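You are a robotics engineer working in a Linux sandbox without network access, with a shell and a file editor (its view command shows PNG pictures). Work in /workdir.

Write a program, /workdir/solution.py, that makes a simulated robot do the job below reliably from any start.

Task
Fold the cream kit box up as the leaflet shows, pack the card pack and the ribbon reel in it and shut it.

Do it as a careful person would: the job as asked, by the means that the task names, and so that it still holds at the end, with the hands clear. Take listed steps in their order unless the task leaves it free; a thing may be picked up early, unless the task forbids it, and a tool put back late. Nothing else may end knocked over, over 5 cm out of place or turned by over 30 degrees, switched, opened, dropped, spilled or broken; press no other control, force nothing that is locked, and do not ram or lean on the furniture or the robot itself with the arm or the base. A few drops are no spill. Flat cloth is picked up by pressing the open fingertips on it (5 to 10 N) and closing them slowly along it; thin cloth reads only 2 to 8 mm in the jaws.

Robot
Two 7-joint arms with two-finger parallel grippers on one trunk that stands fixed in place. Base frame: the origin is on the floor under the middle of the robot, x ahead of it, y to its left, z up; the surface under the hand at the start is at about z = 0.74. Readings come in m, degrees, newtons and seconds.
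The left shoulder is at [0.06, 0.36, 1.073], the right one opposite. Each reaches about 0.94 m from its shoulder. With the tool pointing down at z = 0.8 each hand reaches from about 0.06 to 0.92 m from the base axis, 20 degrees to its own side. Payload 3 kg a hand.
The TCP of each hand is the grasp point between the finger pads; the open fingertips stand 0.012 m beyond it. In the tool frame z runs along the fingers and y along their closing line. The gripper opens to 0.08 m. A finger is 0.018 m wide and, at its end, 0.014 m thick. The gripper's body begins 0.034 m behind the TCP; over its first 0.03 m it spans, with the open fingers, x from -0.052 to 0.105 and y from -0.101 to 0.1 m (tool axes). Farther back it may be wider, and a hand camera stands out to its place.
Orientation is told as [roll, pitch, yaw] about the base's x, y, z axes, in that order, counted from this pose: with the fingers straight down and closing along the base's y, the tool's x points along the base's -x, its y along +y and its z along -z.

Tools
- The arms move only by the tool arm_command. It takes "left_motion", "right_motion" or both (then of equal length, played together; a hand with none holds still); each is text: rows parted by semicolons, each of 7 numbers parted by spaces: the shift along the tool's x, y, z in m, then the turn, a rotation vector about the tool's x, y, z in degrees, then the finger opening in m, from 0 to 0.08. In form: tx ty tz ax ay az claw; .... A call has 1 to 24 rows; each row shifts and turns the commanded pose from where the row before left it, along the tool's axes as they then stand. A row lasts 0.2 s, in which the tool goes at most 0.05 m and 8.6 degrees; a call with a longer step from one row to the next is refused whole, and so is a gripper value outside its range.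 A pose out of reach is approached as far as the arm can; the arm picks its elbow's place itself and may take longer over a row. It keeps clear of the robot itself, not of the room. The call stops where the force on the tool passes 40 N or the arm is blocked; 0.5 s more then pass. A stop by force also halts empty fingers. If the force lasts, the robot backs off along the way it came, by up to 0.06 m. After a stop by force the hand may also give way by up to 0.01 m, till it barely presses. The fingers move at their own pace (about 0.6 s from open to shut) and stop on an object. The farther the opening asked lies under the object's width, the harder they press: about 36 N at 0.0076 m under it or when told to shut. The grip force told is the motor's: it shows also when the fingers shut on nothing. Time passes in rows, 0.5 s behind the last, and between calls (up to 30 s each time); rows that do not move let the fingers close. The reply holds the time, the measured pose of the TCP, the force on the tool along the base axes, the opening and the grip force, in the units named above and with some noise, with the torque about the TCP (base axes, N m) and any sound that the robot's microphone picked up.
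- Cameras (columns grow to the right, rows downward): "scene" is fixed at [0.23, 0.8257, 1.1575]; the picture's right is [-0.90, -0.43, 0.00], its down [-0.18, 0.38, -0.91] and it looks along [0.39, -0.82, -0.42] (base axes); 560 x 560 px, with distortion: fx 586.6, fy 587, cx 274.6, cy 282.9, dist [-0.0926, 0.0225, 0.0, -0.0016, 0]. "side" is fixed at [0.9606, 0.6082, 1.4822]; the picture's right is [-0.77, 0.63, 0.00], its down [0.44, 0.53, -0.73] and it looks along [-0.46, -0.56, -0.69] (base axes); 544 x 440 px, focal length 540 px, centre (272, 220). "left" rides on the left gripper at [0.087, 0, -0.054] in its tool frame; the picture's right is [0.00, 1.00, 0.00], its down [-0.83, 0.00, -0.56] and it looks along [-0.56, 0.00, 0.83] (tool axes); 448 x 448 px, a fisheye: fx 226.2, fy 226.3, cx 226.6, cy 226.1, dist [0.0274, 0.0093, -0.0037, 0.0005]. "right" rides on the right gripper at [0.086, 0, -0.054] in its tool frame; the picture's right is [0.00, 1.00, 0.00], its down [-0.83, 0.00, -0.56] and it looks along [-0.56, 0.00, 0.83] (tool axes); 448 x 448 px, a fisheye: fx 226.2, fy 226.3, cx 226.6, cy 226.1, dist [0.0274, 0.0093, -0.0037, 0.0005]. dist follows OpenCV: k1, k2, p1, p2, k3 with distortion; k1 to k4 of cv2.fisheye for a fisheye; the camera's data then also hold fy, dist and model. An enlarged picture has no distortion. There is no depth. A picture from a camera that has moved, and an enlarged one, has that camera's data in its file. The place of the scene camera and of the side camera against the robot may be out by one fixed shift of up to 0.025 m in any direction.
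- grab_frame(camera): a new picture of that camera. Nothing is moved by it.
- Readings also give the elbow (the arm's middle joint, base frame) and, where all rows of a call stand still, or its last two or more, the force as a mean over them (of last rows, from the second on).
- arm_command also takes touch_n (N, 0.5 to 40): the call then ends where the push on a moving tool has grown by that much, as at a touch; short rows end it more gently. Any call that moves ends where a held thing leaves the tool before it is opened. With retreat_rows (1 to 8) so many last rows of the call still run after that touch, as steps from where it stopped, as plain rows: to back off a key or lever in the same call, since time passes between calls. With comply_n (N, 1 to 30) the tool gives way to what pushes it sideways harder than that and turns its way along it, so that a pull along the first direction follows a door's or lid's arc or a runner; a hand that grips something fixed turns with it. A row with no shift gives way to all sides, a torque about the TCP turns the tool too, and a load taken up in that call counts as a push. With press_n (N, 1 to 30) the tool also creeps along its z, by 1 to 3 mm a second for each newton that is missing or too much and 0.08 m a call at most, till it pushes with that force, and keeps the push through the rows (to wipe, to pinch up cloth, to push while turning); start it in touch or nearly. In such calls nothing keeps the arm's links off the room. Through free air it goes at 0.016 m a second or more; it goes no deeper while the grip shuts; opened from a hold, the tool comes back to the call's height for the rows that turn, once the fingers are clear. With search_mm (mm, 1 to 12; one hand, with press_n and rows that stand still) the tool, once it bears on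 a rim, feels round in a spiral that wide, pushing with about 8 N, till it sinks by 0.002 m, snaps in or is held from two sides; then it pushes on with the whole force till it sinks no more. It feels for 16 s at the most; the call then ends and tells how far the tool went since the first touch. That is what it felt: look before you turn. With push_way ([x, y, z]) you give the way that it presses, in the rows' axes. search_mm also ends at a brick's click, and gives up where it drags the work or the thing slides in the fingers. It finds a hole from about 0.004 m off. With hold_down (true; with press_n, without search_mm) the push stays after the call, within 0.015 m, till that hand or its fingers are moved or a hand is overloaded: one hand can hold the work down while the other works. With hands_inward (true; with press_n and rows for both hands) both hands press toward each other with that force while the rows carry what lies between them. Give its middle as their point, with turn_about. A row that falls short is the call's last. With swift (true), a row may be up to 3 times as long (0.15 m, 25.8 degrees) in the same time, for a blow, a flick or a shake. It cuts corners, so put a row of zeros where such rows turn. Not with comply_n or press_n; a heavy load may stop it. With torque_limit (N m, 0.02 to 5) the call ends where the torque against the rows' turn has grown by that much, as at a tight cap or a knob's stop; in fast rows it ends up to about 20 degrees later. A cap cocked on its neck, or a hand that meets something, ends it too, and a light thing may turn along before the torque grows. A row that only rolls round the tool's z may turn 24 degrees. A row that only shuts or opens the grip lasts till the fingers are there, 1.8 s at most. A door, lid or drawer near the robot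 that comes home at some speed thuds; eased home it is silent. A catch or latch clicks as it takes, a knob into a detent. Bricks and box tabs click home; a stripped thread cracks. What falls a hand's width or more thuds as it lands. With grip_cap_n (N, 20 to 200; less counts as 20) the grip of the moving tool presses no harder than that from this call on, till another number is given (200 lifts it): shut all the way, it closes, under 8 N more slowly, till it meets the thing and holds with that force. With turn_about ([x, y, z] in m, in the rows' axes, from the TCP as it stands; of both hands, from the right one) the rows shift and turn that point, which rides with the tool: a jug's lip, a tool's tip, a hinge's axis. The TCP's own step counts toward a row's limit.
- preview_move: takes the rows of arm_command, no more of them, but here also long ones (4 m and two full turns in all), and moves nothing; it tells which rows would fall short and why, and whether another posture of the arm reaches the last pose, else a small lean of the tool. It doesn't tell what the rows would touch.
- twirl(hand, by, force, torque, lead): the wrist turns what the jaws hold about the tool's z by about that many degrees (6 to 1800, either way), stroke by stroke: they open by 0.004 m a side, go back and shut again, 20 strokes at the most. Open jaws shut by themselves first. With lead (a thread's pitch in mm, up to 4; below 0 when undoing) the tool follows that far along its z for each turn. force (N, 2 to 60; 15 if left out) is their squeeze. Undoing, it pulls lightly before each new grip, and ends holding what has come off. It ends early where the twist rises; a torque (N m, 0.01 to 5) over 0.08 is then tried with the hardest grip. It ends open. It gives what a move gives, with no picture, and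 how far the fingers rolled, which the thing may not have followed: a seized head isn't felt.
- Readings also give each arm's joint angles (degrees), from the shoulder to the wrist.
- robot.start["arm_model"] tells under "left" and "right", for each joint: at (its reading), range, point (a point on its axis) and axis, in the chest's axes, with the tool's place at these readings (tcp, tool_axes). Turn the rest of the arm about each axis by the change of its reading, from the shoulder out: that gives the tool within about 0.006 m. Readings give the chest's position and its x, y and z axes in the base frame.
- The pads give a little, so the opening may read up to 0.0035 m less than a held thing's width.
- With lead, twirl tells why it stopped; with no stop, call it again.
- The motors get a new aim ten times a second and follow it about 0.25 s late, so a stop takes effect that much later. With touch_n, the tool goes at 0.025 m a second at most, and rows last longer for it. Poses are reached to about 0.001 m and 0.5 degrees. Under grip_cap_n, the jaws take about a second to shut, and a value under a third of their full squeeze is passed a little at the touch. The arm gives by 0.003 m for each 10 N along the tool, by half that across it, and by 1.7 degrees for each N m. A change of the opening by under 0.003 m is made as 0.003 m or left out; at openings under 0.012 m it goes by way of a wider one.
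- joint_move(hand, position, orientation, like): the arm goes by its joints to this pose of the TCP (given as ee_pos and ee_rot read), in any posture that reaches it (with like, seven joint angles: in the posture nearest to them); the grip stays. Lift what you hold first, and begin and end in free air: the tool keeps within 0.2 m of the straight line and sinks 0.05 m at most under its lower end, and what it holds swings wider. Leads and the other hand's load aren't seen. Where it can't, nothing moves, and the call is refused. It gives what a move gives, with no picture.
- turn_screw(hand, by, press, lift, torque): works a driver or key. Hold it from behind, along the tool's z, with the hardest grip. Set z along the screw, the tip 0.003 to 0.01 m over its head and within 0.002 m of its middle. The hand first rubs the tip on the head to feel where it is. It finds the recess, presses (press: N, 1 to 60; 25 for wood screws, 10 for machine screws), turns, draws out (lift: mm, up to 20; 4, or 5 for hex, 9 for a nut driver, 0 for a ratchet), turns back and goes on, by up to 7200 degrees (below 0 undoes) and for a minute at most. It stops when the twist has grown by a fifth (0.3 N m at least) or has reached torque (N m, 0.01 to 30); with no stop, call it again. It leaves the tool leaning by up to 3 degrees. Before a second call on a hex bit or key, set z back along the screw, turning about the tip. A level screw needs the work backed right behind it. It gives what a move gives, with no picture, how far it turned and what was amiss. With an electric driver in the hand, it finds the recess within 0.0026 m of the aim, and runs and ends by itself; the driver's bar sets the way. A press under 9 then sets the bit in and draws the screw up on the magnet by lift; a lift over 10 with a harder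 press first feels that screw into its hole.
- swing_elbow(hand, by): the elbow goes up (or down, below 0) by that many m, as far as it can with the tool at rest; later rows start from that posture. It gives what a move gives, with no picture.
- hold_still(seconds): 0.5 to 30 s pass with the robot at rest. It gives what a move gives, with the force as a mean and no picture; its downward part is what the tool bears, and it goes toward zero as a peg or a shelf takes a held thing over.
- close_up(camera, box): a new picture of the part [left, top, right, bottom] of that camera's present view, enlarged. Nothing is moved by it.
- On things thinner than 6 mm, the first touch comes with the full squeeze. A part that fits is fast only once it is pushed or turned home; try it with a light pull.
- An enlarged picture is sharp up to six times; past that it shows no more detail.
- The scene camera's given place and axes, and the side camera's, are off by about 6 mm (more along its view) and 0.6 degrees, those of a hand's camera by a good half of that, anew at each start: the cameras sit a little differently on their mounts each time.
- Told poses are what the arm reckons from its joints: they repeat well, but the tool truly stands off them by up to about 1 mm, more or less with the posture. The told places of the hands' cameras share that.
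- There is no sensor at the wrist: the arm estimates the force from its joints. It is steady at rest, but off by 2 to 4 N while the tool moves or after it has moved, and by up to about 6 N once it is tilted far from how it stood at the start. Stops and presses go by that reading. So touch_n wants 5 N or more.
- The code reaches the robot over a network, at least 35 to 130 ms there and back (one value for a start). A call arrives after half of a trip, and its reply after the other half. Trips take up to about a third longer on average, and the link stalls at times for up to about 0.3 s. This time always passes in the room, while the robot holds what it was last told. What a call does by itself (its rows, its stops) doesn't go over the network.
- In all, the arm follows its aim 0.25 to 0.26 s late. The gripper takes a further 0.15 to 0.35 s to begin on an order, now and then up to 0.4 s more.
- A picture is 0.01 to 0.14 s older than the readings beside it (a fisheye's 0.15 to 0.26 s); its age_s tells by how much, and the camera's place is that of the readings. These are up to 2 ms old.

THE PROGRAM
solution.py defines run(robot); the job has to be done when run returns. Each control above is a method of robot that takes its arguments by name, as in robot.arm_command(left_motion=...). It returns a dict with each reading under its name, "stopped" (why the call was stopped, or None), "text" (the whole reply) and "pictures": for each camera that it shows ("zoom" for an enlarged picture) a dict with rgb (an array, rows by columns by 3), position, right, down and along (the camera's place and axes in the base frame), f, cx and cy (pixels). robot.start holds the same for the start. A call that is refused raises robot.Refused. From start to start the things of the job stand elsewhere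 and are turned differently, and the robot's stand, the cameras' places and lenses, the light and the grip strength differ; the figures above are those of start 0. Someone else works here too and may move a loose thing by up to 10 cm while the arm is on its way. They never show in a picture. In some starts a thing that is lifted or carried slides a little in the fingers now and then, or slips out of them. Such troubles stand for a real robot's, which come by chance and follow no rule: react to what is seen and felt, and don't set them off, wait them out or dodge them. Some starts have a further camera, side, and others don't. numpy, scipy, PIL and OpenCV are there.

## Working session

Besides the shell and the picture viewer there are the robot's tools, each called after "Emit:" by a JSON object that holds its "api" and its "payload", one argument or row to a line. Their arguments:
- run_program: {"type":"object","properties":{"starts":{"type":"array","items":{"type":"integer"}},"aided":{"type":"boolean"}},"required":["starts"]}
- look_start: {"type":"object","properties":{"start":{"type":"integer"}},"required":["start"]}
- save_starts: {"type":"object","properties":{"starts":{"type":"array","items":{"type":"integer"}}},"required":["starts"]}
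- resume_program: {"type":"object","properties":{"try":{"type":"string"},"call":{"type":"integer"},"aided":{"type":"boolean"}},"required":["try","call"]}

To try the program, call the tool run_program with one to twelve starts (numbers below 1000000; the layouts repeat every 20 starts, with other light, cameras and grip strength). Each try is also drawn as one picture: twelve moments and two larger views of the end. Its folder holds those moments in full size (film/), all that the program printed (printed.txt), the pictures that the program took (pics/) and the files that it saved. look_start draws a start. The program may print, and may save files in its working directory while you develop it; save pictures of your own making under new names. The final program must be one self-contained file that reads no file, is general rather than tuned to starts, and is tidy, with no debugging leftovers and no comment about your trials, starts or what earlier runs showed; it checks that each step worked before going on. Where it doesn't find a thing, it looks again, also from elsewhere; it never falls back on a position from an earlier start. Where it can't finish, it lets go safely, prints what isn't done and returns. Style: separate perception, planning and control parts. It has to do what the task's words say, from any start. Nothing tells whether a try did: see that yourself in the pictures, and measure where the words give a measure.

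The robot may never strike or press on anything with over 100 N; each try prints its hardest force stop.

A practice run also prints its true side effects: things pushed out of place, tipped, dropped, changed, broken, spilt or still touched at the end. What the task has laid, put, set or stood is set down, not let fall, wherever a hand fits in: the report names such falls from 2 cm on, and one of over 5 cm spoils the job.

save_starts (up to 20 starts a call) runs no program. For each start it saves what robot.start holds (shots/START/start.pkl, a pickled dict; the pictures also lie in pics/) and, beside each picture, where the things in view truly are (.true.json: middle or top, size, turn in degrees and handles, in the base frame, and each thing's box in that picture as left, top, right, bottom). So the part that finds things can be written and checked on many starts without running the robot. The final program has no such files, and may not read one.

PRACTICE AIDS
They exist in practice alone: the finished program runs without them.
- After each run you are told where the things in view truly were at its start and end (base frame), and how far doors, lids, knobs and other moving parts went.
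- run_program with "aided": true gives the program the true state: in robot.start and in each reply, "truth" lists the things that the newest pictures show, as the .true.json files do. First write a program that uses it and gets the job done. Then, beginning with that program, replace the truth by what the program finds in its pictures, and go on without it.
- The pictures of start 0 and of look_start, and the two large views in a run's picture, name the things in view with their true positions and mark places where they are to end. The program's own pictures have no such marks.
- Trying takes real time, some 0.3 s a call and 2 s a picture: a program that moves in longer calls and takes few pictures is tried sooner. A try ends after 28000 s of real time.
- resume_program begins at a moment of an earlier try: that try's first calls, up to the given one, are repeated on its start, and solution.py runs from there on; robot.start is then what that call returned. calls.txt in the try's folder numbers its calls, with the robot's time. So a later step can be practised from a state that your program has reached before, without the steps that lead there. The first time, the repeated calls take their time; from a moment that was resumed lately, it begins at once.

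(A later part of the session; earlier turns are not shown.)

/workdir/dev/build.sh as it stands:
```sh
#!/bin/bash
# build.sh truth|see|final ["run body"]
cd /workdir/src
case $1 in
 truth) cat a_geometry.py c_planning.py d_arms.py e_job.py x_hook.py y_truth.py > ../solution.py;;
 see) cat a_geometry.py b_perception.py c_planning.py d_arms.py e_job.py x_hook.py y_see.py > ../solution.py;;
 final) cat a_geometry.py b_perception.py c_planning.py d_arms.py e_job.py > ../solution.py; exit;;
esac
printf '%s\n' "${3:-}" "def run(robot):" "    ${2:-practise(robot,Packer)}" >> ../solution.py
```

```bash
cd /workdir && cat src/x_hook.py src/y_see.py && cat dev/rec.py && ls runs | tail -5 && dev/build.sh see && python -c "import ast;ast.parse(open('solution.py').read())" && tail -5 solution.py
```

```text
# ---------------------------------------------------------------- practice hook
import json, pickle, traceback
np.set_printoptions(precision=1, suppress=True, linewidth=200)
def log(*a):
    with open('log.txt','a') as f: print(*a,file=f)
TRUE_NAMES={'front wall':'front wall','wall top':'wall top','inner wall':'inner wall','back wall':'back wall','lid':'lid','flap':'lid flap'}
for _s,_w in ((NEAR,'left'),(FAR,'right')):
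    TRUE_NAMES.update({part('side',_s):_w+' side',part('front ear',_s):_w+' front ear',part('back ear',_s):_w+' back ear',part('wing',_s):_w+' lid wing'})
SHORT={n:''.join(w[0] for w in n.split()) for n in CREASES}; SHORT.update({'front wall':'FW','wall top':'WT','inner wall':'IW','back wall':'BW','lid':'L','flap':'F'})
class Rec:
    def __init__(s,robot,n=0):
        s.robot=robot; s.start=robot.start; s.n=n; s.T={}; s.calls=[]; s.note(robot.start); s.last=robot.start; s.Refused=robot.Refused
    def note(s,r):
        for t in r.get('truth',[]): s.T[t['name'].replace('cream kit box ','')]=dict(t,n=s.n)
    def __getattr__(s,name):
        def call(**kw):
            r=getattr(s.robot,name)(**kw); s.n+=1; s.note(r)
            if 'left_ee_pos' in r: s.last=r
            s.calls.append((s.n,name,kw,{k:v for k,v in r.items() if k not in ('pictures','truth','text')},{k:t.get('now') for k,t in s.T.items() if 'now' in t and t['n']==s.n},s.T.get('cream kit box')))
            extra=[l for l in r.get('text','').split('\n') if l.strip() and not l.startswith(('t:','left_','right_','chest','left joints','right joints','stops so far'))]
            if extra and name not in ('grab_frame','close_up') and 'touch_n' not in kw: log(f'   #{s.n} !',' / '.join(extra)[-160:])
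            return r
        return call
    def true_box(s,old=None,fresh=3):
        T=s.T
        if 'cream kit box' not in T: return None
        b=T['cream kit box']; ang={n:(T[t]['now'] if t in T else 0.0) for n,t in TRUE_NAMES.items()}
        box=Box(b['centre'][0]*1000,b['centre'][1]*1000,b['yaw'],ang)
        use=[n for n in ('front wall','back wall','lid','flap','near side','far side','wall top') if TRUE_NAMES[n] in T and T[TRUE_NAMES[n]]['n']==b['n']]
        F=box.frames(); A=np.array([box.origin]+[F[n][0]@(PANELS[n].hinge+MID*Z)+F[n][1] for n in use])[:,:2]
        B=np.array([b['centre']]+[T[TRUE_NAMES[n]]['pivot'] for n in use])[:,:2]*1000
        a,c=A-A.mean(0),B-B.mean(0); d=np.degrees(np.arctan2((a[:,0]*c[:,1]-a[:,1]*c[:,0]).sum(),(a*c).sum()+1e4))
        o=B.mean(0)+turn(Z,d)[:2,:2]@(A[0]-A.mean(0))
        return Box(o[0],o[1],box.yaw+d,ang)
def brief(box,old=None):
    return f"({box.x:.1f},{box.y:.1f},{box.yaw:.1f}) "+' '.join(f'{SHORT[n]}={a:.0f}' for n,a in box.angles.items() if abs(a-(old.angles[n] if old else 0))>1.5)
def practise(robot,cls,first=None,last=None,n=0,prepare=None):
    global REC,P
    if 'arm_model' not in robot.start: robot.start['arm_model']=ARM_MODEL
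    REC=Rec(robot,n); P=cls(REC)
    try:
        if prepare: prepare(P)
        else: P.survey(); P.park(); P.inspect({})
        stages=P.stages(); names=[s.what for s in stages]; i0=[i for i,s in enumerate(names) if first in s][0] if first else 0; i1=[i for i,s in enumerate(names) if last in s][0] if last else len(names)
        for st in stages[i0:i1+1]:
            def action(st=st):
                log(f'== #{REC.n} t={REC.last["t"]:.0f} {st.what}')
                try: st.action()
                except Blocked as e:
                    log(f'BLOCKED #{REC.n}',str(e)[:60],[f'{f.name}:{f.lineno}' for f in traceback.extract_tb(e.__traceback__)[1:] if f.name not in ('move','travel')]); raise
            P.carry_out(st._replace(action=action))
        log(f'== #{REC.n} end',brief(REC.true_box()) if REC.true_box() else '')
    except Exception as e:
        log(f'FAIL #{REC.n}',repr(e)[:200],[f'{f.name}:{f.lineno}' for f in traceback.extract_tb(e.__traceback__)[1:]],'\n  ',brief(REC.true_box()) if REC.true_box() else '','\n  ',REC.last['left_joint angles'],REC.last['right_joint angles'],REC.last['left_ft_force'],REC.last['right_ft_force'])
        REC.grab_frame(camera='scene')
    pickle.dump(REC.calls,open('rec.pkl','wb'))
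def from_truth(P):
    P.box=P.eyes.shoot('resume'); P.table=TrueTable(REC.T,P.box); P.goal=P.box.place
ARM_MODEL={'left': {'at': [17.8, 14.94, 4.77, 103.96, -1.48, 61.18, 23.02], 'range': [[-164.0, 164.0], [-99.0, 99.0], [-164.0, 164.0], [6.0, 174.0], [-164.0, 164.0], [-33.0, 179.0], [-209.0, 119.0]], 'point': [[0.06, 0.36, 0.0], [0.06, 0.36, 0.0], [0.1376, 0.3351, 0.3053], [0.2111, 0.3043, 0.2841], [0.5579, 0.1586, 0.171], [0.5579, 0.1586, 0.171], [0.6388, 0.1241, 0.064]], 'axis': [[0.0, 0.0, -1.0], [0.3057, 0.9521, 0.0], [-0.2455, 0.0788, -0.9662], [0.3812, 0.9242, -0.0215], [-0.8057, 0.3436, 0.4826], [0.3928, 0.9196, 0.0011], [0.0, -0.0012, 1.0]], 'slides': [False, False, False, False, False, False, False], 'tcp': [0.6388, 0.1243, -0.036], 'tool_axes': [[-1.0, 0.0019, 0.0], [0.0019, 1.0, 0.0012], [0.0, 0.0012, -1.0]]}, 'right': {'at': [2.01, -28.75, 4.63, 147.84, 2.53, 60.84, 4.8], 'range': [[-164.0, 164.0], [-99.0, 99.0], [-164.0, 164.0], [6.0, 174.0], [-164.0, 164.0], [-33.0, 179.0], [-209.0, 119.0]], 'point': [[0.06, -0.36, 0.0], [0.06, -0.36, 0.0], [-0.0919, -0.3653, 0.277], [-0.0201, -0.3562, 0.3166], [0.3538, -0.3209, 0.2016], [0.3538, -0.3209, 0.2016], [0.4415, -0.3135, 0.0946]], 'axis': [[0.0, 0.0, 1.0], [-0.0351, 0.9994, 0.0], [-0.4807, -0.0169, 0.8767], [-0.1057, 0.9936, -0.0388], [0.8703, 0.0736, -0.4869], [-0.0844, 0.9964, -0.0003], [0.0004, -0.0003, -1.0]], 'slides': [False, False, False, False, False, False, False], 'tcp': [0.4416, -0.3135, -0.0054], 'tool_axes': [[-1.0, -0.0007, -0.0004], [-0.0007, 1.0, -0.0003], [0.0004, -0.0003, -1.0]]}}
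RealEyes=Eyes
class Eyes(RealEyes):
    count={'left':0,'right':0}; old=None; holder=None
    def views(s,hands=HANDS):
        V=RealEyes.views(s,hands); s.idx={}
        for h in hands: s.count[h]+=1; s.idx[h]=s.count[h]
        return V
    def note(s,tag,found=None,prior=None,expected=None,name=None):
        b=s.robot.true_box(); T=s.robot.T
        with open('looks.jsonl','a') as f:
            print(json.dumps(dict(tag=tag,n=s.robot.n,idx=s.idx,box=b and [b.x,b.y,b.yaw],angles=b and b.angles,expected=expected,name=name,holder=s.holder,errors={h:list(e) for h,e in s.errors.items()},
                found=found and [found.x,found.y,found.yaw,found.angles],prior=prior and [prior.x,prior.y,prior.yaw,prior.angles],things={k:T.get(k) for k in ('card pack','ribbon reel','goods board','leaflet')},
                hands={h:[list(s.arms.pose(h).position),s.arms.pose(h).axes.tolist(),s.arms.pose(h).gap] for h in HANDS})),file=f)
        if tag in ('calib','thing'): return
        if found is None: log(f'  #{s.robot.n} {tag} LOST',brief(b) if b else ''); return
        sup=support(s.latest,found).mean()
        diff=(f'err{np.round(found.place-b.place,1)} '+' '.join(f'{SHORT[n]}:{found.angles[n]:.0f}/{a:.0f}' for n,a in b.angles.items() if abs(a-found.angles[n])>4.5 and n in (expected or {}))) if b else ''
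        if tag!='look' or expected or sup<0.7 or (b and np.abs(found.place-b.place).max()>2): log(f'  #{s.robot.n} {tag} {brief(found,s.old)} s{sup:.2f} {diff}',f"tilt{T['cream kit box']['tilt']}" if b and T['cream kit box']['tilt'] else ''); s.old=found
    def find_blank(s): r=RealEyes.find_blank(s); s.note('survey',r); return r
    def add_views(s): RealEyes.add_views(s); s.note('calib')
    def calibrate(s,box):
        r=RealEyes.calibrate(s,box); b=s.robot.true_box(); log('  calib',r and brief(r),r and b and np.round(r.place-b.place,1)); return r
    def map_table(s,b):
        t=RealEyes.map_table(s,b); log('  edge',t.near_edge,'goal',choose_place(t)); return t
    def follow(s,box,usual,holder): s.holder=holder; r=RealEyes.follow(s,box,usual,holder); s.note('look',r,box,usual); return r
    def find_box(s,box,usual): r=RealEyes.find_box(s,box,usual); s.note('PARK',r,box,usual); return r
    def find_thing(s,name,around,reach):
        r=RealEyes.find_thing(s,name,around,reach); s.note('thing',name=[name,list(around),reach]); t=s.robot.T.get(name)
        if r or reach!=70: log(f'  #{s.robot.n} {name[:4]} r{reach}',r and f'{r.top} yaw{r.yaw:.0f} m{r.misfit:.2f}',t and r and f"err{r.top-vec(*t['centre'])*1000-8*Z} {(r.yaw-t['yaw'])%180-90:.0f} tilt{t['tilt']}")
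        return r
def recall(run_looks,errors,goal=None):
    def prepare(P):
        P.eyes.errors={h:vec(*e) for h,e in errors.items()}; P.box=Box(*run_looks); P.goal=P.box.place; P.eyes.views()
    return prepare
import sys,pickle,numpy as np
np.set_printoptions(precision=1,suppress=True,linewidth=200)
d,a,b=sys.argv[1],int(sys.argv[2]),int(sys.argv[3]); names=sys.argv[4:]
for n,name,kw,r,ang,box in pickle.load(open(f'/workdir/runs/{d}/rec.pkl','rb')):
    if a<=n<=b and 'left_ee_pos' in r and name!='grab_frame':
        o=f'#{n}'
        for h in ('left','right'):
            if h+'_motion' in kw or name!='arm_command': o+=f" {h[0].upper()}{np.array(r[h+'_ee_pos'])*1000} F{np.array(r[h+'_ft_force'])} g{r[h+'_finger_gap']*1000:.0f}"+(f" q{np.round(r[h+'_joint angles']).astype(int)}" if 'q' in names else '')
        print(o,np.round(np.array(box['centre'][:2])*1000).astype(int),int(box['yaw']),f"t{box['tilt']}" if box['tilt'] else '',' '.join(f"{ang.get(k)}" for k in names if k!='q'),r.get('heard') or '')
062_start11
062_start15
062_start7
063_start0
063_start7
        P.eyes.errors={h:vec(*e) for h,e in errors.items()}; P.box=Box(*run_looks); P.goal=P.box.place; P.eyes.views()
    return prepare

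def run(robot):
    practise(robot,Packer)
```

Emit:
{"api": "run_program", "payload": {
  "starts": [0,15,6],
  "aided": true
}}

```text
start 0: the program ran to its end; ended at 1115 s after 552 calls; force stops 0; side effects: none; picture: runs/064_start0/film.png
truly, at the start (base frame, m): cream kit box middle [0.623, 0.159, 0.741], turned 29.0 degrees; card pack middle [0.593, -0.164, 0.756], turned -85.0 degrees; cream kit box inside top [0.623, 0.16, 0.743], turned 29.0 degrees; ribbon reel middle [0.723, -0.16, 0.756], turned -88.0 degrees; cream kit box right lid wing middle [0.622, 0.369, 0.741], turned to 0.0 degrees (shut 90.0, open 0.0); cream kit box right back ear middle [0.677, 0.295, 0.741], turned to 0.0 degrees (shut 90.0, open 0.0); cream kit box back wall middle [0.578, 0.24, 0.741], turned to -0.0 degrees (shut 90.0, open 0.0); cream kit box lid middle [0.535, 0.317, 0.741], turned to -0.0 degrees (shut 90.0, open 0.0); goods board middle [0.663, -0.162, 0.744], turned -88.0 degrees; cream kit box right side middle [0.722, 0.215, 0.741], turned to -0.0 degrees (shut 90.0, open 0.0); cream kit box lid flap middle [0.494, 0.39, 0.741], turned to 0.0 degrees (shut 90.0, open 0.0); cream kit box left lid wing middle [0.444, 0.27, 0.741], turned to 0.0 degrees (shut 90.0, open 0.0); cream kit box left back ear middle [0.48, 0.184, 0.741], turned to 0.0 degrees (shut 90.0, open 0.0); cream kit box right front ear middle [0.767, 0.134, 0.741], turned to -0.0 degrees (shut 90.0, open 0.0); cream kit box left side middle [0.525, 0.103, 0.741], turned to -0.0 degrees (shut 90.0, open 0.0); leaflet middle [0.901, 0.15, 0.873], turned -81.0 degrees
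truly, at the end (base frame, m): cream kit box middle [0.493, 0.088, 0.741], turned 3.0 degrees; card pack middle [0.517, 0.092, 0.751], turned 3.0 degrees; cream kit box inside top [0.493, 0.09, 0.743], turned 3.0 degrees; ribbon reel middle [0.449, 0.089, 0.751], turned -78.0 degrees; cream kit box wall top middle [0.496, 0.025, 0.795], turned to 78.3 degrees (shut 90.0, open 0.0); cream kit box front wall middle [0.497, 0.022, 0.768], turned to 89.6 degrees (shut 90.0, open 0.0); cream kit box inner wall middle [0.496, 0.029, 0.77], turned to 100.8 degrees (shut 90.0, open 0.0); cream kit box lid flap middle [0.496, 0.033, 0.771], turned to 86.8 degrees (shut 90.0, open 0.0); cream kit box left front ear middle [0.439, 0.022, 0.768], turned to 89.6 degrees (shut 90.0, open 0.0); cream kit box right front ear middle [0.554, 0.028, 0.768], turned to 89.6 degrees (shut 90.0, open 0.0); cream kit box lid middle [0.493, 0.095, 0.794], turned to 93.0 degrees (shut 90.0, open 0.0); cream kit box left lid wing middle [0.41, 0.088, 0.774], turned to 88.5 degrees (shut 90.0, open 0.0); cream kit box right lid wing middle [0.575, 0.097, 0.774], turned to 88.0 degrees (shut 90.0, open 0.0); cream kit box left side middle [0.406, 0.084, 0.768], turned to 89.4 degrees (shut 90.0, open 0.0); cream kit box right side middle [0.58, 0.093, 0.768], turned to 89.4 degrees (shut 90.0, open 0.0); cream kit box back wall middle [0.49, 0.156, 0.768], turned to 87.7 degrees (shut 90.0, open 0.0)
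truly, parts that move: cream kit box right lid wing turns from 90 (shut) to 0 (open) degrees: 0 at the start, -0.3 to 147.1 on the way, 88 at the end; cream kit box right back ear turns from 90 (shut) to 0 (open) degrees: 0 at the start, -12.9 to 143.9 on the way, 89.5 at the end; cream kit box back wall turns from 90 (shut) to 0 (open) degrees: -0 at the start, -3.7 to 87.8 on the way, 87.7 at the end; cream kit box lid turns from 90 (shut) to 0 (open) degrees: -0 at the start, -1 to 93 on the way, 93 at the end; cream kit box right side turns from 90 (shut) to 0 (open) degrees: -0 at the start, -0 to 142.4 on the way, 89.4 at the end; cream kit box lid flap turns from 90 (shut) to 0 (open) degrees: 0 at the start, 0 to 101.7 on the way, 86.8 at the end; cream kit box left lid wing turns from 90 (shut) to 0 (open) degrees: 0 at the start, -0.1 to 148.9 on the way, 88.5 at the end; cream kit box left back ear turns from 90 (shut) to 0 (open) degrees: 0 at the start, -25 to 145.3 on the way, 89.5 at the end

start 15: the program ran to its end; ended at 663 s after 332 calls; force stops 1, the hardest at 40 N; side effects: none; picture: runs/064_start15/film.png
truly, at the start (base frame, m): cream kit box middle [0.422, 0.168, 0.741], turned 0.0 degrees; card pack middle [0.446, -0.186, 0.756], turned -76.0 degrees; cream kit box inside top [0.422, 0.17, 0.743], turned 0.0 degrees; ribbon reel middle [0.573, -0.162, 0.756], turned -79.0 degrees; leaflet middle [0.721, 0.217, 0.873], turned -101.0 degrees; cream kit box right back ear middle [0.534, 0.261, 0.741], turned to 0.0 degrees (shut 90.0, open 0.0); cream kit box right lid wing middle [0.523, 0.352, 0.741], turned to 0.0 degrees (shut 90.0, open 0.0); cream kit box right side middle [0.535, 0.168, 0.741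], turned to -0.0 degrees (shut 90.0, open 0.0); cream kit box back wall middle [0.421, 0.261, 0.741], turned to -0.0 degrees (shut 90.0, open 0.0); cream kit box lid middle [0.421, 0.349, 0.741], turned to -0.0 degrees (shut 90.0, open 0.0); cream kit box lid flap middle [0.421, 0.433, 0.741], turned to 0.0 degrees (shut 90.0, open 0.0); goods board middle [0.515, -0.173, 0.744], turned -79.0 degrees; cream kit box right front ear middle [0.535, 0.076, 0.741], turned to -0.0 degrees (shut 90.0, open 0.0); cream kit box left lid wing middle [0.319, 0.352, 0.741], turned to 0.0 degrees (shut 90.0, open 0.0); cream kit box left back ear middle [0.308, 0.26, 0.741], turned to 0.0 degrees (shut 90.0, open 0.0); cream kit box front wall middle [0.422, 0.075, 0.741], turned to -0.0 degrees (shut 90.0, open 0.0)
truly, at the end (base frame, m): cream kit box middle [0.427, 0.123, 0.742], turned -1.0 degrees; card pack middle [0.446, -0.186, 0.756], turned -76.0 degrees; cream kit box inside top [0.427, 0.125, 0.743], turned -1.0 degrees; ribbon reel middle [0.573, -0.162, 0.756], turned -79.0 degrees; cream kit box left back ear middle [0.371, 0.19, 0.769], turned to 85.2 degrees (shut 90.0, open 0.0); cream kit box left side middle [0.34, 0.125, 0.768], turned to 88.7 degrees (shut 90.0, open 0.0); cream kit box back wall middle [0.43, 0.216, 0.741], turned to -0.0 degrees (shut 90.0, open 0.0); cream kit box left front ear middle [0.368, 0.061, 0.769], turned to 89.6 degrees (shut 90.0, open 0.0); cream kit box wall top middle [0.426, 0.06, 0.795], turned to 78.9 degrees (shut 90.0, open 0.0); cream kit box left lid wing middle [0.33, 0.31, 0.742], turned to -0.0 degrees (shut 90.0, open 0.0); cream kit box right back ear middle [0.487, 0.187, 0.769], turned to 85.7 degrees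 (shut 90.0, open 0.0); cream kit box inner wall middle [0.426, 0.063, 0.77], turned to 100.2 degrees (shut 90.0, open 0.0); cream kit box lid middle [0.432, 0.304, 0.742], turned to 0.0 degrees (shut 90.0, open 0.0); cream kit box front wall middle [0.426, 0.056, 0.768], turned to 89.6 degrees (shut 90.0, open 0.0); cream kit box right lid wing middle [0.515, 0.305, 0.761], turned to 87.6 degrees (shut 90.0, open 0.0); cream kit box lid flap middle [0.434, 0.388, 0.742], turned to 0.1 degrees (shut 90.0, open 0.0)
truly, parts that move: cream kit box right back ear turns from 90 (shut) to 0 (open) degrees: 0 at the start, -14.6 to 145.1 on the way, 85.7 at the end; cream kit box right lid wing turns from 90 (shut) to 0 (open) degrees: 0 at the start, 0 to 147.1 on the way, 87.6 at the end; cream kit box right side turns from 90 (shut) to 0 (open) degrees: -0 at the start, -0 to 143.2 on the way, 88.7 at the end; cream kit box back wall turns from 90 (shut) to 0 (open) degrees: -0 at the start, -4.5 to 0.3 on the way, -0 at the end; cream kit box lid turns from 90 (shut) to 0 (open) degrees: -0 at the start, -0.3 to 4.2 on the way, 0 at the end; cream kit box lid flap turns from 90 (shut) to 0 (open) degrees: 0 at the start, 0 to 0.1 on the way, 0.1 at the end; cream kit box right front ear turns from 90 (shut) to 0 (open) degrees: -0 at the start, -14.4 to 145.4 on the way, 89.6 at the end; cream kit box left lid wing turns from 90 (shut) to 0 (open) degrees: 0 at the start, 0 to 3.8 on the way, -0 at the end

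start 6: the program ran to its end; ended at 921 s after 462 calls; force stops 1, the hardest at 40 N; side effects: none; picture: runs/064_start6/film.png
truly, at the start (base frame, m): cream kit box middle [0.45, 0.129, 0.741], turned -21.0 degrees; card pack middle [0.507, -0.212, 0.756], turned 65.0 degrees; cream kit box inside top [0.451, 0.131, 0.743], turned -21.0 degrees; ribbon reel middle [0.392, -0.151, 0.756], turned 62.0 degrees; cream kit box right lid wing middle [0.611, 0.264, 0.741], turned to 0.0 degrees (shut 90.0, open 0.0); cream kit box right back ear middle [0.589, 0.175, 0.741], turned to 0.0 degrees (shut 90.0, open 0.0); goods board middle [0.445, -0.179, 0.744], turned 62.0 degrees; cream kit box lid middle [0.515, 0.298, 0.741], turned to -0.0 degrees (shut 90.0, open 0.0); cream kit box back wall middle [0.484, 0.216, 0.741], turned to -0.0 degrees (shut 90.0, open 0.0); cream kit box lid flap middle [0.546, 0.376, 0.741], turned to 0.0 degrees (shut 90.0, open 0.0); cream kit box right side middle [0.555, 0.088, 0.741], turned to -0.0 degrees (shut 90.0, open 0.0); leaflet middle [0.787, 0.036, 0.873], turned -109.0 degrees; cream kit box left lid wing middle [0.422, 0.338, 0.741], turned to 0.0 degrees (shut 90.0, open 0.0); cream kit box left back ear middle [0.378, 0.256, 0.741], turned to 0.0 degrees (shut 90.0, open 0.0); cream kit box inner wall middle [0.395, -0.013, 0.741], turned to -0.0 degrees (shut 90.0, open 0.0); cream kit box right front ear middle [0.522, 0.002, 0.741], turned to -0.0 degrees (shut 90.0, open 0.0)
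truly, at the end (base frame, m): cream kit box middle [0.498, 0.116, 0.741], turned 0.0 degrees; card pack middle [0.523, 0.117, 0.751], turned -179.0 degrees; cream kit box inside top [0.498, 0.117, 0.743], turned 0.0 degrees; ribbon reel middle [0.452, 0.119, 0.751], turned 63.0 degrees; cream kit box wall top middle [0.498, 0.052, 0.795], turned to 80.9 degrees (shut 90.0, open 0.0); cream kit box front wall middle [0.498, 0.049, 0.768], turned to 89.5 degrees (shut 90.0, open 0.0); cream kit box inner wall middle [0.498, 0.056, 0.769], turned to 98.3 degrees (shut 90.0, open 0.0); cream kit box lid flap middle [0.498, 0.06, 0.77], turned to 86.4 degrees (shut 90.0, open 0.0); cream kit box right front ear middle [0.556, 0.052, 0.768], turned to 89.6 degrees (shut 90.0, open 0.0); cream kit box left front ear middle [0.441, 0.052, 0.768], turned to 89.6 degrees (shut 90.0, open 0.0); cream kit box lid middle [0.498, 0.123, 0.793], turned to 93.4 degrees (shut 90.0, open 0.0); cream kit box right lid wing middle [0.581, 0.12, 0.774], turned to 88.1 degrees (shut 90.0, open 0.0); cream kit box left lid wing middle [0.415, 0.12, 0.774], turned to 88.2 degrees (shut 90.0, open 0.0); cream kit box right side middle [0.585, 0.116, 0.768], turned to 89.5 degrees (shut 90.0, open 0.0); cream kit box left side middle [0.411, 0.115, 0.768], turned to 89.5 degrees (shut 90.0, open 0.0); cream kit box back wall middle [0.497, 0.183, 0.768], turned to 87.7 degrees (shut 90.0, open 0.0)
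truly, parts that move: cream kit box right lid wing turns from 90 (shut) to 0 (open) degrees: 0 at the start, 0 to 148.1 on the way, 88.1 at the end; cream kit box right back ear turns from 90 (shut) to 0 (open) degrees: 0 at the start, -12.5 to 145.2 on the way, 89.5 at the end; cream kit box lid turns from 90 (shut) to 0 (open) degrees: -0 at the start, -1.2 to 93.4 on the way, 93.4 at the end; cream kit box back wall turns from 90 (shut) to 0 (open) degrees: -0 at the start, -1.2 to 88.8 on the way, 87.7 at the end; cream kit box lid flap turns from 90 (shut) to 0 (open) degrees: 0 at the start, 0 to 101.5 on the way, 86.4 at the end; cream kit box right side turns from 90 (shut) to 0 (open) degrees: -0 at the start, -0 to 142.2 on the way, 89.5 at the end; cream kit box left lid wing turns from 90 (shut) to 0 (open) degrees: 0 at the start, 0 to 148.4 on the way, 88.2 at the end; cream kit box left back ear turns from 90 (shut) to 0 (open) degrees: 0 at the start, -23.4 to 146.4 on the way, 89.5 at the end
```

```bash
cd /workdir && for s in 0 15 6; do echo "--- $s"; cat runs/064_start$s/log.txt; done
```

```text
--- 0
  #3 survey (622.5,159.0,29.5)  s0.88 err[-0.8  0.2  0.2]  
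  calib (623.8,159.1,29.4)  [0.5 0.1 0. ]
  edge 377.0 goal [485.  90.   0.]
  #17 PARK (623.7,159.3,29.3)  s0.95 err[ 0.4  0.4 -0. ]  
== #17 t=24 slide the blank within easy reach
  #42 PARK (487.9,92.2,-0.0)  s0.96 err[0.  0.5 0. ]  
== #42 t=69 raise the edges of the walls
  #66 look (488.8,95.7,0.1) IW=30 s0.90 err[0.9 0.7 0.1]  
  #71 look (490.5,96.7,-0.0)  s0.66 err[ 2.7  1.7 -0. ]  
  #111 PARK (489.7,95.2,0.6) ns=16 fs=17 s0.96 err[ 0.2  0.5 -0.1]  
== #111 t=176 stand the sides up
  #128 look (492.8,98.1,0.7) ns=86 s0.64 err[ 2.5  2.7 -0.1]  
  #142 PARK (490.5,96.2,0.7) nfe=-4 fs=85 s0.84 err[ 0.6  0.7 -0.1] nfe:-4/-10 nbe:-1/-11 
== #142 t=260 fold the front ears in
  #170 PARK (490.4,96.5,0.8) ns=79 nfe=86 fs=79 ffe=86 s0.83 err[ 0.7  0.2 -0.1]  
== #170 t=345 fold the back ears in
  #177 look (489.8,96.4,0.7)  s0.67 err[ 0.2  0.1 -0.1]  
  #205 PARK (490.2,96.3,0.7) ns=88 nbe=87 fs=85 fbe=86 s0.88 err[ 0.5  0.7 -0.1]  
== #205 t=436 raise the front wall
  #214 look (493.0,96.5,0.7) fs=90 s0.84 err[ 1.5  1.2 -0. ]  
  #226 PARK (490.5,103.1,0.1) FW=45 s0.80 err[ 0.7  0.7 -0. ]  
== #226 t=487 roll the front wall in and lock its tabs
  #236 look (490.9,103.2,0.3)  s0.67 err[1.  0.7 0.2]  
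   #241 ! stopped in row 5 (right hand): the held thing left the tool; the commanded pose is now the measured one
   #244 ! stopped in row 5 (right hand): the held thing left the tool; the commanded pose is now the measured one
   #257 ! heard: click, click
  #268 PARK (489.6,103.4,0.0) FW=89 WT=93 IW=92 nfe=90 ffe=90 s0.88 err[0.4 0.6 0. ] WT:93/79 IW:92/100 
== #268 t=571 fold the lid's far wing
  #294 look (490.1,104.1,0.1)  s0.78 err[ 0.5  0.7 -0.2]  
  #307 PARK (488.7,101.8,0.9)  s0.87 err[0.5 0.6 0.1]  
== #307 t=642 fold the lid's far wing
  #332 look (489.3,102.7,0.7)  s0.73 err[ 1.1  1.1 -0.2]  
  #344 PARK (487.5,99.3,1.8)  s0.89 err[ 0.5  0.7 -0.1]  
== #344 t=710 fold the lid's far wing
  #369 look (488.9,100.4,2.3) fw=19 s0.75 err[ 0.9  0.7 -0.1]  
  #381 PARK (487.9,98.3,3.3) fw=86 s0.89 err[0.5 0.5 0.2]  
== #381 t=778 fold the lid's near wing
  #407 look (493.5,97.4,4.4) nw=16 s0.79 err[1.3 0.1 0.1]  
  #420 PARK (493.1,99.0,4.6) nw=88 s0.85 err[ 0.2  0.5 -0.2]  
== #420 t=852 crease the lid's flap
  #442 look (492.9,97.9,4.3) F=20 s0.75 err[1.5 0.4 0.2]  
  #453 PARK (490.2,96.2,4.5) F=59 s0.85 err[ 0.4  0.9 -0.2]  
== #453 t=907 raise the back wall
  #482 PARK (490.7,93.5,4.3) BW=43 F=52 s0.73 err[0.3 0.5 0.2] F:52/46 
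== #482 t=973 pack the card pack
  #484 card r380 [ 592.1 -161.1  764. ] yaw5 m0.03 err[-0.9  2.9  0. ] -0 tilt0
  #487 card r130 [ 593.3 -162.2  764. ] yaw4 m0.02 err[0.3 1.8 0. ] -1 tilt0
  #493 card r60 [513.1  99.9 826.1] yaw93 m0.16 err[0.1 0.9 0.1] -2 tilt0
  #503 PARK (491.0,94.0,4.4)  s0.78 err[0.1 0.5 0. ]  
  #503 card r70 [513.5  97.7 759. ] yaw94 m0.03 err[-0.5 -0.3  0. ] -1 tilt0
== #503 t=1011 pack the ribbon reel
  #505 ribb r380 [ 721.4 -158.4  764. ] yaw0 m0.03 err[-1.6  1.6  0. ] -2 tilt0
  #508 ribb r130 [ 667.9 -138.2  764. ] yaw0 m0.03 err[1.9 0.8 0. ] -8 tilt0
  #510 ribb r130 [ 667.3 -138.1  764. ] yaw0 m0.01 err[1.3 0.9 0. ] -8 tilt0
  #516 ribb r60 [449.7  97.8 824.1] yaw0 m0.07 err[ 0.7  1.8 -0.9] -13 tilt0
  #525 PARK (491.0,94.1,4.3)  s0.77 err[0.1 0.8 0. ]  
  #525 ribb r70 [447.1  93.5 759. ] yaw0 m0.11 err[0.1 0.5 0. ] -13 tilt0
== #525 t=1050 shut the lid
  #552 PARK (491.9,89.2,2.9) BW=88 L=92 F=85 s0.79 err[-1.4  0.8 -0.1]  
== #552 end (493.3,88.3,3.0) FW=90 WT=78 IW=101 BW=88 L=93 F=87 ns=89 nfe=90 nbe=90 nw=88 fs=89 ffe=90 fbe=90 fw=88
--- 15
  #3 survey (425.6,165.9,-0.2)  s0.77 err[ 4.1 -1.7 -0.3]  
  calib (422.4,167.5,0.2)  [ 0.8 -0.1  0. ]
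  edge 227.0 goal [420. 115.  -3.]
  #18 PARK (422.4,167.7,0.3)  s0.97 err[0.8 0.  0.1]  
== #18 t=23 slide the blank within easy reach
  #38 PARK (424.0,118.2,-3.0)  s0.97 err[ 0.6 -0.4  0. ]  
== #38 t=52 raise the edges of the walls
  #64 look (423.5,121.3,-2.8) IW=30 s0.94 err[ 0.3 -0.2  0.1] IW:30/24 
  #111 PARK (425.2,120.6,-2.3) ns=16 fs=17 s0.96 err[0.5 0.  0. ] IW:30/24 
== #111 t=164 stand the sides up
  #145 PARK (426.6,121.7,-2.0) ns=86 nfe=-3 nbe=-11 fs=85 s0.90 err[ 1.1 -0.   0. ] nfe:-3/-10 
== #145 t=251 fold the front ears in
  #178 PARK (426.4,122.3,-1.9) ns=79 nfe=85 fs=79 ffe=86 s0.88 err[ 1.  -0.3  0.2]  
== #178 t=340 fold the back ears in
  #214 PARK (426.4,121.6,-2.0) ns=88 nbe=85 fs=86 fbe=86 s0.91 err[ 0.8 -0.2  0.1]  
== #214 t=433 raise the front wall
  #223 look (428.5,121.3,-1.7) fs=90 s0.85 err[ 0.3 -0.5  0.2]  
  #238 PARK (428.0,123.8,-2.7) FW=47 s0.82 err[0.8 0.  0.1]  
== #238 t=488 roll the front wall in and lock its tabs
   #255 ! stopped in row 5 (right hand): the held thing left the tool; the commanded pose is now the measured one
   #267 ! heard: click, click
   #272 ! stopped in row 1 (left hand): the force on the tool passed its limit at 40 N (the readings are from after the stop); the commanded pose is now the measured one
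  #283 PARK (427.6,124.0,-2.6) FW=89 WT=93 IW=92 nfe=90 fs=89 ffe=90 s0.93 err[0.8 0.2 0. ] WT:93/79 IW:92/100 
== #283 t=572 fold the lid's far wing
  #308 look (427.7,126.0,-2.1) fw=17 s0.81 err[ 0.   0.2 -0.2]  
  #321 PARK (428.3,122.9,-1.3) fw=86 s0.93 err[ 0.9 -0.1 -0. ]  
== #321 t=643 fold the lid's near wing
   #327 ! stopped in row 5 (left hand): the arm was blocked (arm near the other arm); the commanded pose is now the measured one
BLOCKED #327 stopped in row 5 (left hand): the arm was blocked (arm near  ['fold_near_wing:1464', 'hold:1240', 'approach:1231']
   #329 ! right hand out of reach, approached as far as the arm can: row 4 (row 4: the arm would meet the other arm; short by 0.006 m and 0.0 degrees)
   #330 !  arm; short by 0.022 m and 0.0 degrees) / stopped in row 1 (left hand): the arm was blocked (arm near the other arm); the commanded pose is now the measured one
   #331 !  arm; short by 0.022 m and 0.0 degrees) / stopped in row 1 (left hand): the arm was blocked (arm near the other arm); the commanded pose is now the measured one
FAIL #331 Unfinished('the hands cannot be drawn back') ['carry_out:1618', 'park:1212'] 
   (427.4,123.1,-1.3) FW=90 WT=79 IW=100 ns=89 nfe=90 nbe=85 fs=89 ffe=90 fbe=86 fw=88 
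   [112.7, 39.0, -112.0, 150.9, 45.0, 55.5, -2.6] [54.7, 26.1, 9.0, 110.2, -5.8, 44.2, -111.8] [1.0, 1.6, -0.3] [0.1, 1.0, 0.3]
--- 6
  #3 survey (450.9,133.5,-21.0)  s0.77 err[0.9 4.2 0.2]  
  calib (450.2,129.7,-20.8)  [0.1 0.5 0.5]
  edge 227.0 goal [495. 120.   0.]
  #16 PARK (450.4,129.4,-20.8)  s0.95 err[0.4 0.1 0.4]  
== #16 t=20 slide the blank within easy reach
  #20 look (452.1,128.1,-21.4)  s0.86 err[ 2.1 -1.1 -0.2]  
  #37 PARK (494.9,122.1,-0.4)  s0.97 err[0.2 0.5 0.4]  
== #37 t=53 raise the edges of the walls
  #62 look (495.7,123.7,-0.2) IW=31 s0.72 err[1.3 0.  0.5] IW:31/18 
  #68 look (497.6,122.1,-0.2)  s0.53 err[ 3.2 -1.6  0.5]  
  #105 PARK (495.2,123.6,0.2) ns=19 fs=17 s0.97 err[0.4 0.  0.4] IW:32/18 
== #105 t=156 stand the sides up
  #122 look (499.3,124.5,0.5) ns=86 s0.53 err[3.5 0.2 0.5]  
  #136 PARK (495.4,124.3,0.4) nfe=-10 nbe=-9 fs=84 s0.93 err[ 0.3 -0.4  0.4]  
== #136 t=238 fold the front ears in
  #165 PARK (494.7,124.7,0.4) ns=81 nfe=86 fs=79 ffe=87 s0.90 err[0.1 0.  0.3]  
== #165 t=321 fold the back ears in
  #199 PARK (494.7,123.3,0.4) ns=87 nbe=87 fs=84 fbe=86 s0.93 err[ 0.4 -0.1  0.6]  
== #199 t=408 raise the front wall
  #208 look (498.6,122.1,0.9) fs=92 s0.72 err[ 1.5 -0.8  0.6]  
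  #220 PARK (496.6,124.7,-0.1) FW=47 s0.83 err[0.4 0.  0.3]  
== #220 t=458 roll the front wall in and lock its tabs
  #230 look (497.7,124.3,-0.0)  s0.67 err[ 1.5 -0.2  0.4]  
   #243 ! heard: click, click
  #254 PARK (496.7,124.1,0.0) FW=91 WT=87 IW=91 ns=89 nfe=90 fs=88 ffe=90 s0.96 err[ 0.6 -0.3  0.4] WT:87/80 IW:91/99 
== #254 t=527 fold the lid's far wing
  #266 look (497.3,123.9,-0.0)  s0.64 err[ 1.6 -0.4  0.3]  
  #279 look (497.2,125.6,0.6) fw=18 s0.68 err[ 1.7 -0.5  0.4]  
  #291 PARK (495.9,123.8,1.4) fw=87 s0.96 err[ 0.1 -0.2  0.5]  
== #291 t=594 fold the lid's near wing
  #317 look (500.5,124.8,2.2) nw=18 s0.85 err[1.6 1.2 0.6]  
  #330 PARK (498.8,124.9,2.3) nw=88 s0.95 err[ 0.3 -0.3  0.2]  
== #330 t=668 crease the lid's flap
  #341 look (501.4,124.7,2.7)  s0.77 err[ 3.  -0.1  0.7]  
  #353 look (499.9,124.2,2.0) F=19 s0.75 err[3.3 0.4 0.8]  
  #365 PARK (495.8,121.7,1.8) F=58 s0.95 err[ 0.6 -0.3  0.4]  
== #365 t=723 raise the back wall
  #394 PARK (496.5,118.7,1.8) BW=43 F=50 fw=89 s0.90 err[ 0.2 -0.2  0.4] F:50/45 
== #394 t=788 pack the card pack
  #396 card r380 [ 509.4 -210.5  764. ] yaw-25 m0.03 err[2.4 1.5 0. ] -0 tilt0
  #399 card r130 [ 510.1 -213.2  764. ] yaw-25 m0.01 err[ 3.1 -1.2  0. ] -0 tilt0
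  #406 card r60 [519.4 120.  825.7] yaw90 m0.11 err[-0.6  1.   0.7] -1 tilt0
  #416 PARK (496.8,119.2,1.9)  s0.93 err[ 0.5 -0.5  0.4]  
  #416 card r70 [521.8 122.5 759. ] yaw92 m0.03 err[-0.2  1.5  0. ] 0 tilt0
== #416 t=824 pack the ribbon reel
  #418 ribb r380 [ 394.6 -150.9  764. ] yaw0 m0.03 err[2.6 0.1 0. ] 28 tilt0
  #420 ribb r130 [ 394.8 -151.   764. ] yaw0 m0.04 err[2.8 0.  0. ] 28 tilt0
  #426 ribb r60 [454.6 121.9 824.6] yaw0 m0.02 err[ 4.6 -0.1 -0.4] 26 tilt0
  #434 PARK (496.8,119.4,1.9)  s0.90 err[ 0.5 -0.3  0.3]  
  #434 ribb r70 [450.9 120.5 759. ] yaw0 m0.11 err[ 0.9 -1.5  0. ] 26 tilt0
== #434 t=856 shut the lid
  #462 PARK (497.0,115.5,0.8) BW=88 L=92 F=67 s0.79 err[-0.7 -0.1  0.6] F:67/86 
== #462 end (497.7,115.6,0.2) FW=90 WT=81 IW=98 BW=88 L=93 F=86 ns=90 nfe=90 nbe=90 nw=88 fs=90 ffe=90 fbe=90 fw=88
```

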